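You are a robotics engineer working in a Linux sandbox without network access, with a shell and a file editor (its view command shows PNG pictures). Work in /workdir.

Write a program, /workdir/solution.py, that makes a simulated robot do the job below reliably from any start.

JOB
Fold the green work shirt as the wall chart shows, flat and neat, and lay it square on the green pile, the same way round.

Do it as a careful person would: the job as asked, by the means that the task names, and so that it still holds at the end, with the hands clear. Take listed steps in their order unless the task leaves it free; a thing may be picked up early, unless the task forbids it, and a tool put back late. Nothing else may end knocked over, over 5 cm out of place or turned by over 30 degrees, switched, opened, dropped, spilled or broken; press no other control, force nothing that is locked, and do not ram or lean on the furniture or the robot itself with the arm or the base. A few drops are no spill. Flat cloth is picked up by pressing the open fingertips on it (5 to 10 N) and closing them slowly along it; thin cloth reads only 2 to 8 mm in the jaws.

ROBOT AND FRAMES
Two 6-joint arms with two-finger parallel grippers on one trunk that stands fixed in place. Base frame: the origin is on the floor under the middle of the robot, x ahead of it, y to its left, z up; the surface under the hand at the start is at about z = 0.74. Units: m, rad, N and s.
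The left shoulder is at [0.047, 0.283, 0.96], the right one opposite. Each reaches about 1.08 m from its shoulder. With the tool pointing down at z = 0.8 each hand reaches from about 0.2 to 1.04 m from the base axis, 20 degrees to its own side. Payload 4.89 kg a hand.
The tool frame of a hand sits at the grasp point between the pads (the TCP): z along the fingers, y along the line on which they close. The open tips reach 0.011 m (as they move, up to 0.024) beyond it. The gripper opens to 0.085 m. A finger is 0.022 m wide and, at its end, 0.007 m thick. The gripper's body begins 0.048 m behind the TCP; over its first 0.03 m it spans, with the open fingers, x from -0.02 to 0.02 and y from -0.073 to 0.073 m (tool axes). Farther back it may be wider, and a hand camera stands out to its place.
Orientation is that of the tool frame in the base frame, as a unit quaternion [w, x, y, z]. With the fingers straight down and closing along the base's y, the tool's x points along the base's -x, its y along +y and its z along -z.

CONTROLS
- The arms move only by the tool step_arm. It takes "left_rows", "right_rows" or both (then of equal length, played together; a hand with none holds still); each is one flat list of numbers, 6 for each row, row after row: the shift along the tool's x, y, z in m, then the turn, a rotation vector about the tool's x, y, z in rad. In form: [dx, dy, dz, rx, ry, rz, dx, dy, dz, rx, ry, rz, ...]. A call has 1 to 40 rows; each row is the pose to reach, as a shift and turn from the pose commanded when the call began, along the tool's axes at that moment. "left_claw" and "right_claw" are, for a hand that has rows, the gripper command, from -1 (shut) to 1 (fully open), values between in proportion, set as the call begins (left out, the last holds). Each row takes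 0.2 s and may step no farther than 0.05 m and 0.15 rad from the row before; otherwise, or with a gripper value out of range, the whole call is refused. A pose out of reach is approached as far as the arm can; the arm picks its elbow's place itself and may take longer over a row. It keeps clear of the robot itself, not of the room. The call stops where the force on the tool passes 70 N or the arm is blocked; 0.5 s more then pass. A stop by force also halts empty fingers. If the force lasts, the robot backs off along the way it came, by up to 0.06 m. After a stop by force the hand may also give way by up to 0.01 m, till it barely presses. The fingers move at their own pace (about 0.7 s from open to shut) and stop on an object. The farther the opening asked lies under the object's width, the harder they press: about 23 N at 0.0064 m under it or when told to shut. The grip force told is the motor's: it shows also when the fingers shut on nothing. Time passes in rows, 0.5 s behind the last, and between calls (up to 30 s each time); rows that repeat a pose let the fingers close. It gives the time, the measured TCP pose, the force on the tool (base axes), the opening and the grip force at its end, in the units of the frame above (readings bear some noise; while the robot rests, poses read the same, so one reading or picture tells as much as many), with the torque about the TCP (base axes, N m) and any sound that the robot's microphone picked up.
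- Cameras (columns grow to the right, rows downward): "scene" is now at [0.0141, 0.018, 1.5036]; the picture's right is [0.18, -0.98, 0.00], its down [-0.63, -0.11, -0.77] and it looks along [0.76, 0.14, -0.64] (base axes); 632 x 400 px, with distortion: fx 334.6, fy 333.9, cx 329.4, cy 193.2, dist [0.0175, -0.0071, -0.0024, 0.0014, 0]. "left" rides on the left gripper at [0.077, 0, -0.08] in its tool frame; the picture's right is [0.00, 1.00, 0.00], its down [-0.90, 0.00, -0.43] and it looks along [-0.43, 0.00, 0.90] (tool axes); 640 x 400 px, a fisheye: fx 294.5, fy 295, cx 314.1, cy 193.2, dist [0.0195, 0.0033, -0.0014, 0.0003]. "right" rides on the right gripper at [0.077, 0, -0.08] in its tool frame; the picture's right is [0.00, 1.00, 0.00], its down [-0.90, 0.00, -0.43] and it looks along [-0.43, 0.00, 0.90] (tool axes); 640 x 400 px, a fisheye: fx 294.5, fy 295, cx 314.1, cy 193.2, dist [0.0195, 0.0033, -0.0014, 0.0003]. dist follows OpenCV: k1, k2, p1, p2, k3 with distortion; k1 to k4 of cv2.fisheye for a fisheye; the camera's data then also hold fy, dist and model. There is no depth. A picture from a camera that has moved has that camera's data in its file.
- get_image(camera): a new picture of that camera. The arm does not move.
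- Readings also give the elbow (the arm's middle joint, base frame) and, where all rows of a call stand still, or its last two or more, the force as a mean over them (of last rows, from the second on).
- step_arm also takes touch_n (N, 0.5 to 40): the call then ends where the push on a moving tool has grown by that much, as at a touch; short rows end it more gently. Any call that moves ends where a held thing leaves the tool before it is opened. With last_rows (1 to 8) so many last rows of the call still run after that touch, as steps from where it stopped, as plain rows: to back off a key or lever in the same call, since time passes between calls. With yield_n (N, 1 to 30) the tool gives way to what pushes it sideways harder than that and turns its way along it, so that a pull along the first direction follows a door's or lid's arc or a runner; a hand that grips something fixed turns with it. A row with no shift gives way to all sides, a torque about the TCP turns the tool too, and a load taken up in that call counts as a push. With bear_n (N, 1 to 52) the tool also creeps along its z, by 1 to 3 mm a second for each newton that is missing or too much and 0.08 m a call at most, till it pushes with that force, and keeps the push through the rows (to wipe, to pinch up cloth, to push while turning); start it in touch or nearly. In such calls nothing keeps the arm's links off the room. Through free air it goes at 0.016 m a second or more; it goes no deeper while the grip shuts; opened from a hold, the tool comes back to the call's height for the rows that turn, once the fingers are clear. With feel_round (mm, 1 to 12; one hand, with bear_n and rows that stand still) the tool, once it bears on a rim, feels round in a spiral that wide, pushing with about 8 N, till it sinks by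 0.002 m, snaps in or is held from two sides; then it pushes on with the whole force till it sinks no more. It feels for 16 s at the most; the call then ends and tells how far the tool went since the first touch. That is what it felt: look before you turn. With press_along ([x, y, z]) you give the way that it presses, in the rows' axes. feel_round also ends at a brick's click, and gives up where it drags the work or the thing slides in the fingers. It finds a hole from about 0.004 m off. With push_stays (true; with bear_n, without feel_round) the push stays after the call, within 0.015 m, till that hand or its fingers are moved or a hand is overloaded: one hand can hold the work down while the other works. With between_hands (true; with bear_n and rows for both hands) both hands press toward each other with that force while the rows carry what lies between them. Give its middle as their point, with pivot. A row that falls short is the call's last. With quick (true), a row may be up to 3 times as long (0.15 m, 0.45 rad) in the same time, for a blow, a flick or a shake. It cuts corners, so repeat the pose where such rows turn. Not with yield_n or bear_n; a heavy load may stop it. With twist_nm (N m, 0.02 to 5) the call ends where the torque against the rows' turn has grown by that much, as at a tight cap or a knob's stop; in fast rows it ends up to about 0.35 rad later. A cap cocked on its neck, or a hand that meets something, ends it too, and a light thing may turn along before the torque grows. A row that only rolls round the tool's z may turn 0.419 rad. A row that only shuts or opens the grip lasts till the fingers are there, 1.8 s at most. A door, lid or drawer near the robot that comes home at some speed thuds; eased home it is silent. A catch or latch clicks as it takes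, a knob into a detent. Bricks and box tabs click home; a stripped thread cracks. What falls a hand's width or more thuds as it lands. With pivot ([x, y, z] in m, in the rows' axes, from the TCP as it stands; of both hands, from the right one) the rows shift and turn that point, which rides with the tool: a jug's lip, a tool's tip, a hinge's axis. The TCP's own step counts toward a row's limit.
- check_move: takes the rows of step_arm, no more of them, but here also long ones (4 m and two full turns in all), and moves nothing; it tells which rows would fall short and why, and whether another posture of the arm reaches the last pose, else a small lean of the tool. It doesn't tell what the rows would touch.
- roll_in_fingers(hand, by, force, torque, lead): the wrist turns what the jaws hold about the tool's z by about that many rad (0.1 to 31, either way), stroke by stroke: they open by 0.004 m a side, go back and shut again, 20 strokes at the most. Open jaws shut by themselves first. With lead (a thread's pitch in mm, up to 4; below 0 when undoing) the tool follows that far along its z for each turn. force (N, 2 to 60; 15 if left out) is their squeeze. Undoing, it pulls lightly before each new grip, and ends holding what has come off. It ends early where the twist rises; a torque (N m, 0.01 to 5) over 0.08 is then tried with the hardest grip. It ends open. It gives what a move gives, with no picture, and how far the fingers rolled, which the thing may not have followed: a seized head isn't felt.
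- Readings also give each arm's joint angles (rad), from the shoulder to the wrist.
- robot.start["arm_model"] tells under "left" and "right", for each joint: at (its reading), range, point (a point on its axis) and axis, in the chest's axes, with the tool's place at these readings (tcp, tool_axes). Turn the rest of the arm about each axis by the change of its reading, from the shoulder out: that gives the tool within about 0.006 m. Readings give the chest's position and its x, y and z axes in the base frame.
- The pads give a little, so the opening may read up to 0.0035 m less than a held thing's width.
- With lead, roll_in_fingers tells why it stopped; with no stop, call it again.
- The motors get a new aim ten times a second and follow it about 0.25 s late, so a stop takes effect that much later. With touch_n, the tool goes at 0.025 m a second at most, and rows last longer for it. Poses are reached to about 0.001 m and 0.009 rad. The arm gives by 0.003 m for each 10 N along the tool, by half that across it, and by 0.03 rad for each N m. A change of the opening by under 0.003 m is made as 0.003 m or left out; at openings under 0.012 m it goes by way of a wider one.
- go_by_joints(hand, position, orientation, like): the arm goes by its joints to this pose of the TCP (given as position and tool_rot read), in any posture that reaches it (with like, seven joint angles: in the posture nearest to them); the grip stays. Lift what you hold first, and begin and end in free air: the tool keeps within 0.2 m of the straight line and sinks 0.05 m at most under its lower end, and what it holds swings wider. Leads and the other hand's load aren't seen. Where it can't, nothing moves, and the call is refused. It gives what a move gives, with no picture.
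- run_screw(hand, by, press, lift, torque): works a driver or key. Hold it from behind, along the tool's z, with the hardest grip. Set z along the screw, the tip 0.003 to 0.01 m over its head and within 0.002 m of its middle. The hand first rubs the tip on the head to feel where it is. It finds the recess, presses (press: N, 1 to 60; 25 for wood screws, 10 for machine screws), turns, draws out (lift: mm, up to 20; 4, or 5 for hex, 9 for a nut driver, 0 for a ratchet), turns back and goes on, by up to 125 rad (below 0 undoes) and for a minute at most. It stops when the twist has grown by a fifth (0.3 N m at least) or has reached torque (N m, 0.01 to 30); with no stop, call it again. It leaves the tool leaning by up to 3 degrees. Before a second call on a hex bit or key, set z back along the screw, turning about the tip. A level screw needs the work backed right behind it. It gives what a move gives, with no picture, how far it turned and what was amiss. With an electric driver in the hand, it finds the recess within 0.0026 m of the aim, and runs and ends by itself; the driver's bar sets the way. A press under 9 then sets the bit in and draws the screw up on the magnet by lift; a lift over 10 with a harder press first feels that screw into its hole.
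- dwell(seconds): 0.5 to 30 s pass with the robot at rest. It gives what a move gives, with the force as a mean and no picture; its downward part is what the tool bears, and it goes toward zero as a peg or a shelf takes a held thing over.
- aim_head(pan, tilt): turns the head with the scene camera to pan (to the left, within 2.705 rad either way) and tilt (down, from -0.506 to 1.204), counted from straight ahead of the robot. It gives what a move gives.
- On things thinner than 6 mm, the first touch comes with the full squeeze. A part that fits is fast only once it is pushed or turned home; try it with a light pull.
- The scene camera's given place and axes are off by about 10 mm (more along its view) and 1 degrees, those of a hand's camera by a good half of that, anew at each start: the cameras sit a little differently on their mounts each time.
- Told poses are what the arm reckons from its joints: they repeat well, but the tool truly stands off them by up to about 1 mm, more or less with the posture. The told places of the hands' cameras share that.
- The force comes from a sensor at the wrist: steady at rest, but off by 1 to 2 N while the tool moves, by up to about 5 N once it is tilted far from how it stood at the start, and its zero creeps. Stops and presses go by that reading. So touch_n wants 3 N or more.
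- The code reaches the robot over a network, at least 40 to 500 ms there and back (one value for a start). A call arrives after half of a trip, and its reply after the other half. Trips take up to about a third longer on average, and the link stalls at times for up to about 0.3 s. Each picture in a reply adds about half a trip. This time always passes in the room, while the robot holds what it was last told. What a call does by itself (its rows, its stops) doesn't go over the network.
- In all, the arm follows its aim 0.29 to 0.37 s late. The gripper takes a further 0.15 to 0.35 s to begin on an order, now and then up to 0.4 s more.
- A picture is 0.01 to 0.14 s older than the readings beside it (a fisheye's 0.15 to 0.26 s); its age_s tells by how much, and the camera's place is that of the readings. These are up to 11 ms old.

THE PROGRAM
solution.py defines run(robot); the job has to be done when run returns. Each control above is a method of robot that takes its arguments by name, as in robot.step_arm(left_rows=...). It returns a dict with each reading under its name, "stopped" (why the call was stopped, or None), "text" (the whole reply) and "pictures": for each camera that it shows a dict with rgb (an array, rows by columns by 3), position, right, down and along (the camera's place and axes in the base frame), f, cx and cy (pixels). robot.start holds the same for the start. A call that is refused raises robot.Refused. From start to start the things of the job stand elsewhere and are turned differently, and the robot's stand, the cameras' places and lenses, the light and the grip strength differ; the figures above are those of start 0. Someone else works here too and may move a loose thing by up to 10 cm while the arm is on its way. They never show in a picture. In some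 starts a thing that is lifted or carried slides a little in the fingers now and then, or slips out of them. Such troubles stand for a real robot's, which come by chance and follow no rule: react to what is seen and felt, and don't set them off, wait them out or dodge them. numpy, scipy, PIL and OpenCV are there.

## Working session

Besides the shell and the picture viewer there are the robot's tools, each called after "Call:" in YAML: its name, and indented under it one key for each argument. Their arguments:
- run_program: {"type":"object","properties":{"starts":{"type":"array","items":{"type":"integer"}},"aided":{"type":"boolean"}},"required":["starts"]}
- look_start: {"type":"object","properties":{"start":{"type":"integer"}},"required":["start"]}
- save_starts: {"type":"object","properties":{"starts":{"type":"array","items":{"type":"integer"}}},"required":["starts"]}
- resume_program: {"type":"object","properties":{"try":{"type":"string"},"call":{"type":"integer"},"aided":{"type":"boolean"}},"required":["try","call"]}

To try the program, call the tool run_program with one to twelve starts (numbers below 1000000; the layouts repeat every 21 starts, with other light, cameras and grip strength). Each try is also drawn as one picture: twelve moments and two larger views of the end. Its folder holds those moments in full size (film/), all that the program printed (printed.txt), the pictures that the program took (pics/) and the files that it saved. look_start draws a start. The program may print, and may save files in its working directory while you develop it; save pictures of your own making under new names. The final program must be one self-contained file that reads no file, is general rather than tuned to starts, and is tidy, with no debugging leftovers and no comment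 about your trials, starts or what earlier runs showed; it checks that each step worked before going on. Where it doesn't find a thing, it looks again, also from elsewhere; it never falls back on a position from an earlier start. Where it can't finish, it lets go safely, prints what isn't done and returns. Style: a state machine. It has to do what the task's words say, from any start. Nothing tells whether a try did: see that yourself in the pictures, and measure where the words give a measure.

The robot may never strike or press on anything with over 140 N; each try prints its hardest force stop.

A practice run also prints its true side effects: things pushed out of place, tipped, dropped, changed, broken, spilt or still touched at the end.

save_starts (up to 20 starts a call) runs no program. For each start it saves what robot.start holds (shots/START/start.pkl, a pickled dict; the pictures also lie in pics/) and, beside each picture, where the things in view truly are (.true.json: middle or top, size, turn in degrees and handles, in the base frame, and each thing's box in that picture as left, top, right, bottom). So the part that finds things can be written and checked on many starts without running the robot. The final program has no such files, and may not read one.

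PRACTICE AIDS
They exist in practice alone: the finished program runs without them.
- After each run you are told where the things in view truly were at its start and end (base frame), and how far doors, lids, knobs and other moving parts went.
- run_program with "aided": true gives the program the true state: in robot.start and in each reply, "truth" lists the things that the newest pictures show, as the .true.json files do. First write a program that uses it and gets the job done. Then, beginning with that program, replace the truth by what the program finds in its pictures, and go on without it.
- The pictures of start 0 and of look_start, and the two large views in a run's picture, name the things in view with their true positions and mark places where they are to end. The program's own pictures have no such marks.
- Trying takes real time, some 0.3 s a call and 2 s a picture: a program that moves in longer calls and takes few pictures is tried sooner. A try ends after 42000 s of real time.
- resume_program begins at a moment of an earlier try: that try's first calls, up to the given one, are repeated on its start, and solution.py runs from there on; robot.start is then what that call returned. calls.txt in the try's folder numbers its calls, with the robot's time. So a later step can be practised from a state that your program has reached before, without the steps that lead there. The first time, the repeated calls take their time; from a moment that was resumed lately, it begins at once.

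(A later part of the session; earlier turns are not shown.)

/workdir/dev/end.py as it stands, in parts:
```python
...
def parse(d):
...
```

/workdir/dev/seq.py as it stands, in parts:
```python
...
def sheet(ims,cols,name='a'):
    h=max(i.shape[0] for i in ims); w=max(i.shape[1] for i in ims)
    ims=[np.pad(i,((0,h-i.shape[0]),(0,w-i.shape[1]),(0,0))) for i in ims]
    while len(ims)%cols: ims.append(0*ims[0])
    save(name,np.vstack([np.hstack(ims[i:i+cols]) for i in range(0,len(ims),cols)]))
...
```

View /workdir/pics/a.png

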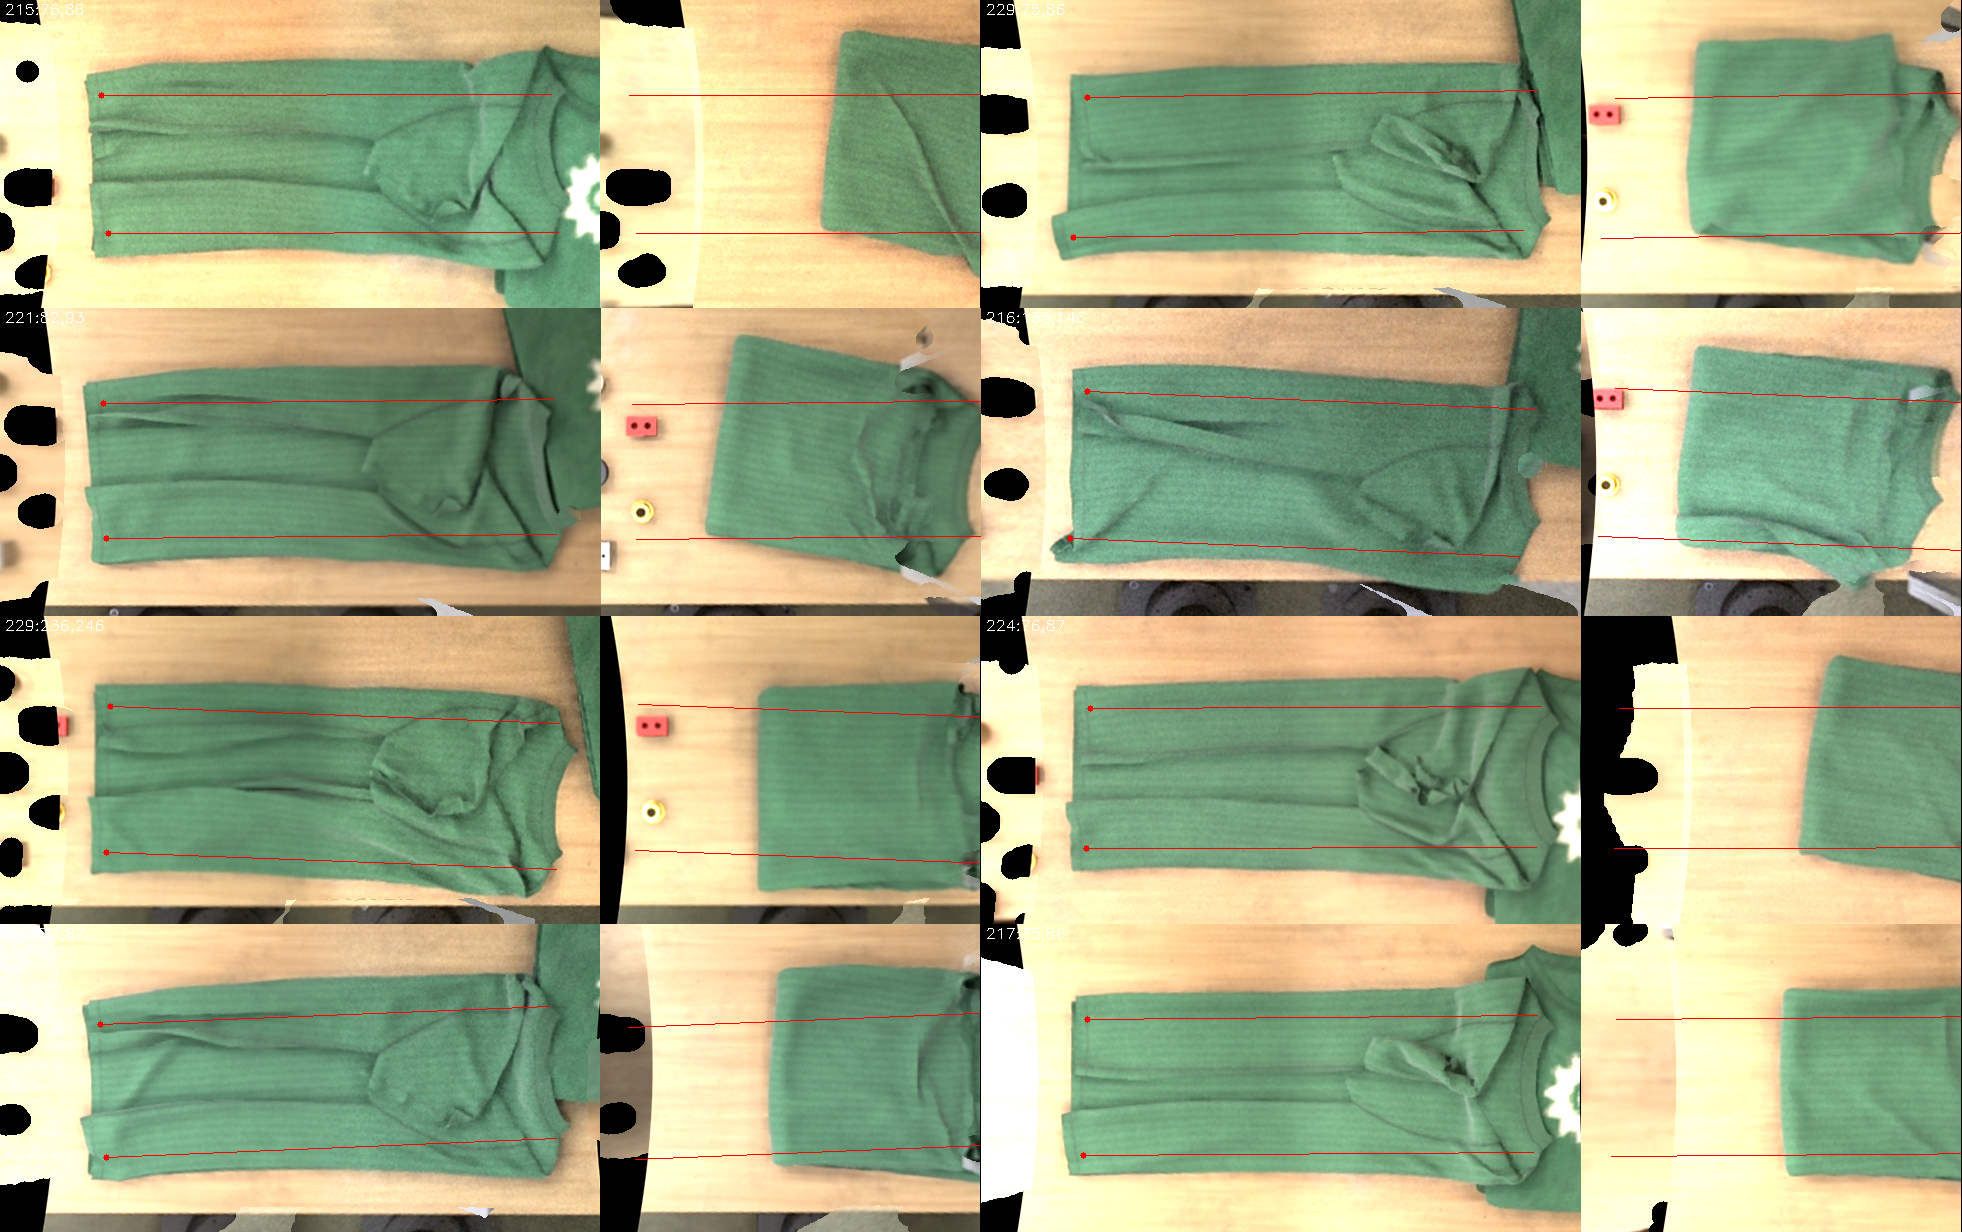

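```bash
cd /workdir/dev && python - <<'E'
from end import *
for d in sorted(glob.glob('/workdir/runs/02[23]_*')):
    L=parse(d); i=[k for k,c in enumerate(L) if c['st']=='fold_hem_up'][-1]
    print(d[14:],end=' ')
    for c in L[i:i+3]:
        if c['what']!='step_arm': continue
        O=np.array(c['T']['own_corners'][:2]); print('| r%d'%c['rows'],'L',(c['H']['left'][0]*1e3).round().astype(int),'R',(c['H']['right'][0]*1e3).round().astype(int),'top %3.0f'%((c['T']['top_z']-.74)*1e3),(O*1e3-[0,0,740]).round().astype(int).tolist() if c is not L[i+2] or 1 else '',end=' ')
    print()
E
```

```text
022_start105 | r9 L [427   6 788] R [646  14 786] top  57 [[481, 32, 57], [588, 3, 56]] | r8 L [376 -51 879] R [696 -40 878] top  45 [[492, -39, 4], [594, -31, 7]] | r8 L [ 538  207 1179] R [ 608 -293 1180] top  45 [[492, -39, 4], [594, -31, 7]] 
022_start106 | r10 L [ 464 -204  789] R [ 686 -209  786] top  60 [[522, -220, 43], [635, -192, 56]] | r8 L [ 415 -262  880] R [ 732 -264  880] top  43 [[526, -235, 7], [627, -240, 13]] | r8 L [ 588  -12 1180] R [ 668 -572 1180] top  43 [[526, -235, 7], [627, -240, 13]] 
022_start107 | r10 L [ 586 -205  790] R [ 389 -205  785] top  62 [[426, -163, 33], [536, -207, 41]] | r8 L [ 647 -264  879] R [ 328 -259  877] top  44 [[439, -260, 9], [544, -239, 10]] | r8 L [ 507  -10 1180] R [ 534 -566 1177] top  44 [[439, -260, 9], [544, -239, 10]] 
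022_start110 | r9 L [384 -87 788] R [610 -97 784] top  65 [[449, -61, 49], [563, -93, 63]] | r8 L [ 361 -101  928] R [ 626 -180  928] top  41 [[447, -155, 6], [605, -141, 11]] | r7 L [ 503  112 1179] R [ 483 -318 1179] top  41 [[447, -155, 6], [605, -141, 11]] 
022_start111 | r9 L [417 -28 786] R [639 -29 785] top  60 [[477, -26, 60], [597, -33, 49]] | r8 L [366 -82 878] R [686 -85 878] top  42 [[477, -63, 7], [596, -54, 18]] | r8 L [ 536  166 1180] R [ 606 -348 1179] top  42 [[477, -63, 7], [596, -54, 18]] 
022_start112 | r9 L [378 -81 789] R [580 -78 789] top  63 [[454, -71, 41], [568, -79, 63]] | r8 L [348 -98 928] R [ 616 -172  928] top  54 [[445, -132, 9], [565, -132, 6]] | r7 L [ 500  113 1179] R [ 501 -318 1179] top  54 [[445, -132, 9], [565, -132, 6]] 
022_start114 | r10 L [ 518 -251  791] R [ 726 -259  786] top  62 [[582, -228, 45], [689, -269, 30]] | r8 L [ 466 -315  879] R [ 783 -318  878] top  47 [[576, -291, 8], [685, -279, 23]] | r8 L [ 635  -61 1180] R [ 700 -612 1180] top  48 [[576, -291, 9], [685, -279, 23]] 
022_start116 | r10 L [ 475 -131  787] R [ 692 -127  786] top  62 [[548, -141, 30], [679, -124, 46]] | r8 L [ 423 -186  879] R [ 743 -181  878] top  50 [[539, -174, 11], [680, -156, 22]] | r8 L [ 595   70 1180] R [ 664 -451 1179] top  50 [[539, -174, 11], [680, -156, 22]] 
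022_start117 | r10 L [ 606 -105  788] R [ 381 -108  787] top  63 [[456, -101, 46], [566, -97, 57]] | r8 L [ 629 -120  928] R [ 371 -210  929] top  41 [[440, -172, 7], [570, -150, 15]] | r7 L [ 502   90 1180] R [ 557 -452 1180] top  41 [[440, -172, 7], [570, -150, 15]] 
022_start118 | r9 L [ 392 -119  790] R [ 614 -115  784] top  68 [[462, -117, 22], [588, -118, 51]] | r8 L [ 339 -182  879] R [ 659 -166  879] top  44 [[464, -179, 27], [607, -191, 15]] | r8 L [ 506   74 1180] R [ 533 -384 1180] top  44 [[464, -179, 27], [607, -191, 15]] 
022_start121 | r9 L [415 -73 787] R [647 -76 786] top  59 [[485, -52, 32], [608, -58, 45]] | r8 L [396 -89 928] R [ 671 -175  928] top  44 [[488, -93, 9], [617, -78, 29]] | r7 L [ 530  114 1178] R [ 578 -391 1179] top  44 [[488, -93, 9], [617, -78, 29]] 
022_start135 | r10 L [ 526 -255  791] R [ 709 -261  785] top  57 [[615, -230, 43], [713, -273, 57]] | r8 L [ 492 -276  930] R [ 769 -368  928] top  40 [[615, -291, 13], [723, -298, 11]] | r7 L [ 644  -61 1180] R [ 708 -614 1179] top  40 [[615, -291, 13], [723, -298, 11]] 
023_start148 | r10 L [ 469 -204  788] R [ 701 -210  786] top  56 [[509, -165, 39], [649, -211, 51]] | r8 L [ 454 -219  928] R [ 732 -316  929] top  44 [[524, -264, 20], [649, -240, 14]] | r7 L [ 593  -10 1179] R [ 670 -566 1180] top  44 [[524, -264, 20], [649, -240, 14]] 
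023_start149 | r10 L [ 598 -194  787] R [ 386 -204  786] top  62 [[430, -173, 50], [559, -208, 45]] | r8 L [ 654 -250  877] R [ 335 -260  879] top  39 [[445, -245, 12], [557, -235, 12]] | r8 L [ 506  -10 1178] R [ 536 -563 1179] top  39 [[445, -245, 12], [557, -235, 12]] 
023_start150 | r9 L [389  -6 789] R [602  -2 786] top  61 [[457, 18, 59], [577, -11, 41]] | r8 L [334 -62 880] R [654 -55 879] top  51 [[459, -63, 7], [591, -67, 10]] | r8 L [ 506  194 1180] R [ 545 -295 1180] top  51 [[459, -63, 7], [591, -67, 10]] 
023_start151 | r9 L [381 -69 787] R [607 -82 783] top  67 [[431, -39, 46], [563, -85, 54]] | r8 L [357 -82 929] R [ 629 -169  928] top  44 [[437, -121, 7], [558, -127, 11]] | r7 L [ 497  122 1179] R [ 532 -322 1179] top  44 [[437, -121, 7], [558, -127, 11]] 
023_start155 | r9 L [380 -20 789] R [599 -28 786] top  57 [[434, 11, 56], [553, -47, 30]] | r8 L [326 -76 880] R [646 -84 878] top  41 [[450, -84, 7], [566, -64, 11]] | r8 L [ 501  174 1181] R [ 534 -325 1179] top  41 [[450, -84, 7], [566, -64, 11]] 
023_start156 | r10 L [ 527 -250  790] R [ 737 -256  786] top  57 [[603, -230, 38], [699, -239, 43]] | r8 L [ 473 -313  878] R [ 796 -312  880] top  50 [[560, -310, 20], [707, -313, 23]] | r8 L [ 640  -59 1179] R [ 704 -612 1180] top  50 [[560, -310, 20], [707, -313, 23]] 
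023_start157 | r9 L [371 -56 787] R [593 -77 783] top  60 [[423, -25, 38], [597, -77, 42]] | r8 L [347 -70 929] R [ 617 -166  928] top  54 [[425, -125, 7], [585, -148, 21]] | r7 L [ 502  131 1180] R [ 530 -328 1179] top  54 [[425, -125, 7], [585, -148, 21]] 
023_start159 | r10 L [ 588 -104  786] R [ 380 -108  786] top  52 [[451, -83, 47], [556, -114, 43]] | r8 L [ 644 -157  879] R [ 326 -164  878] top  44 [[437, -161, 4], [555, -138, 13]] | r8 L [ 497   88 1180] R [ 553 -453 1179] top  44 [[437, -161, 4], [555, -138, 13]] 
023_start160 | r9 L [ 387 -111  788] R [ 601 -120  783] top  53 [[425, -82, 38], [550, -146, 37]] | r8 L [ 330 -171  878] R [ 649 -174  879] top 145 [[431, -189, 6], [676, -156, 39]] | r8 L [ 506   80 1179] R [ 531 -380 1179] top  67 [[431, -189, 6], [653, -211, 2]] 
023_start162 | r9 L [377 -20 788] R [610 -19 784] top  66 [[427, 7, 66], [562, -20, 48]] | r8 L [362 -35 929] R [ 642 -113  927] top  47 [[442, -95, 7], [574, -100, 16]] | r7 L [ 501  176 1180] R [ 584 -320 1179] top  47 [[442, -95, 7], [574, -100, 16]] 
023_start165 | r9 L [641 -42 786] R [422 -35 785] top  60 [[486, -22, 55], [593, -21, 46]] | r8 L [667 -55 930] R [ 406 -118  928] top  40 [[482, -73, 6], [594, -72, 9]] | r7 L [ 541  161 1180] R [ 570 -270 1179] top  40 [[482, -73, 6], [594, -72, 9]] 
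023_start167 | r9 L [391 -98 787] R [596 -89 787] top  63 [[458, -68, 40], [575, -98, 59]] | r8 L [ 330 -156  880] R [ 650 -143  878] top  40 [[458, -136, 12], [571, -125, 10]] | r8 L [ 505  106 1181] R [ 550 -391 1179] top  40 [[458, -136, 12], [571, -125, 10]] 
```

```bash
cd /workdir/dev && python - <<'E'
from seq import *
import cv2,glob
R='/workdir/runs/024_start'
def f(run,n):
    p=glob.glob(f'{R}{run}/pics/{n:03d}_*.png')[0]
    im=cv2.imread(p)[:,:,::-1]; im=cv2.resize(im,(480,300),interpolation=cv2.INTER_AREA); im=np.ascontiguousarray(np.clip(im*1.3,0,255).astype('u1')); cv2.putText(im,p[len(R):],(4,14),0,.5,(255,255,0),1); return im
sheet([f('216',n) for n in (36,44,57,63,77,90,96,103,118,126,224,235,243,249,300,311,317,323)]+[f('229',203),f('229',209)],4)
E
```

```text
(no output)
```

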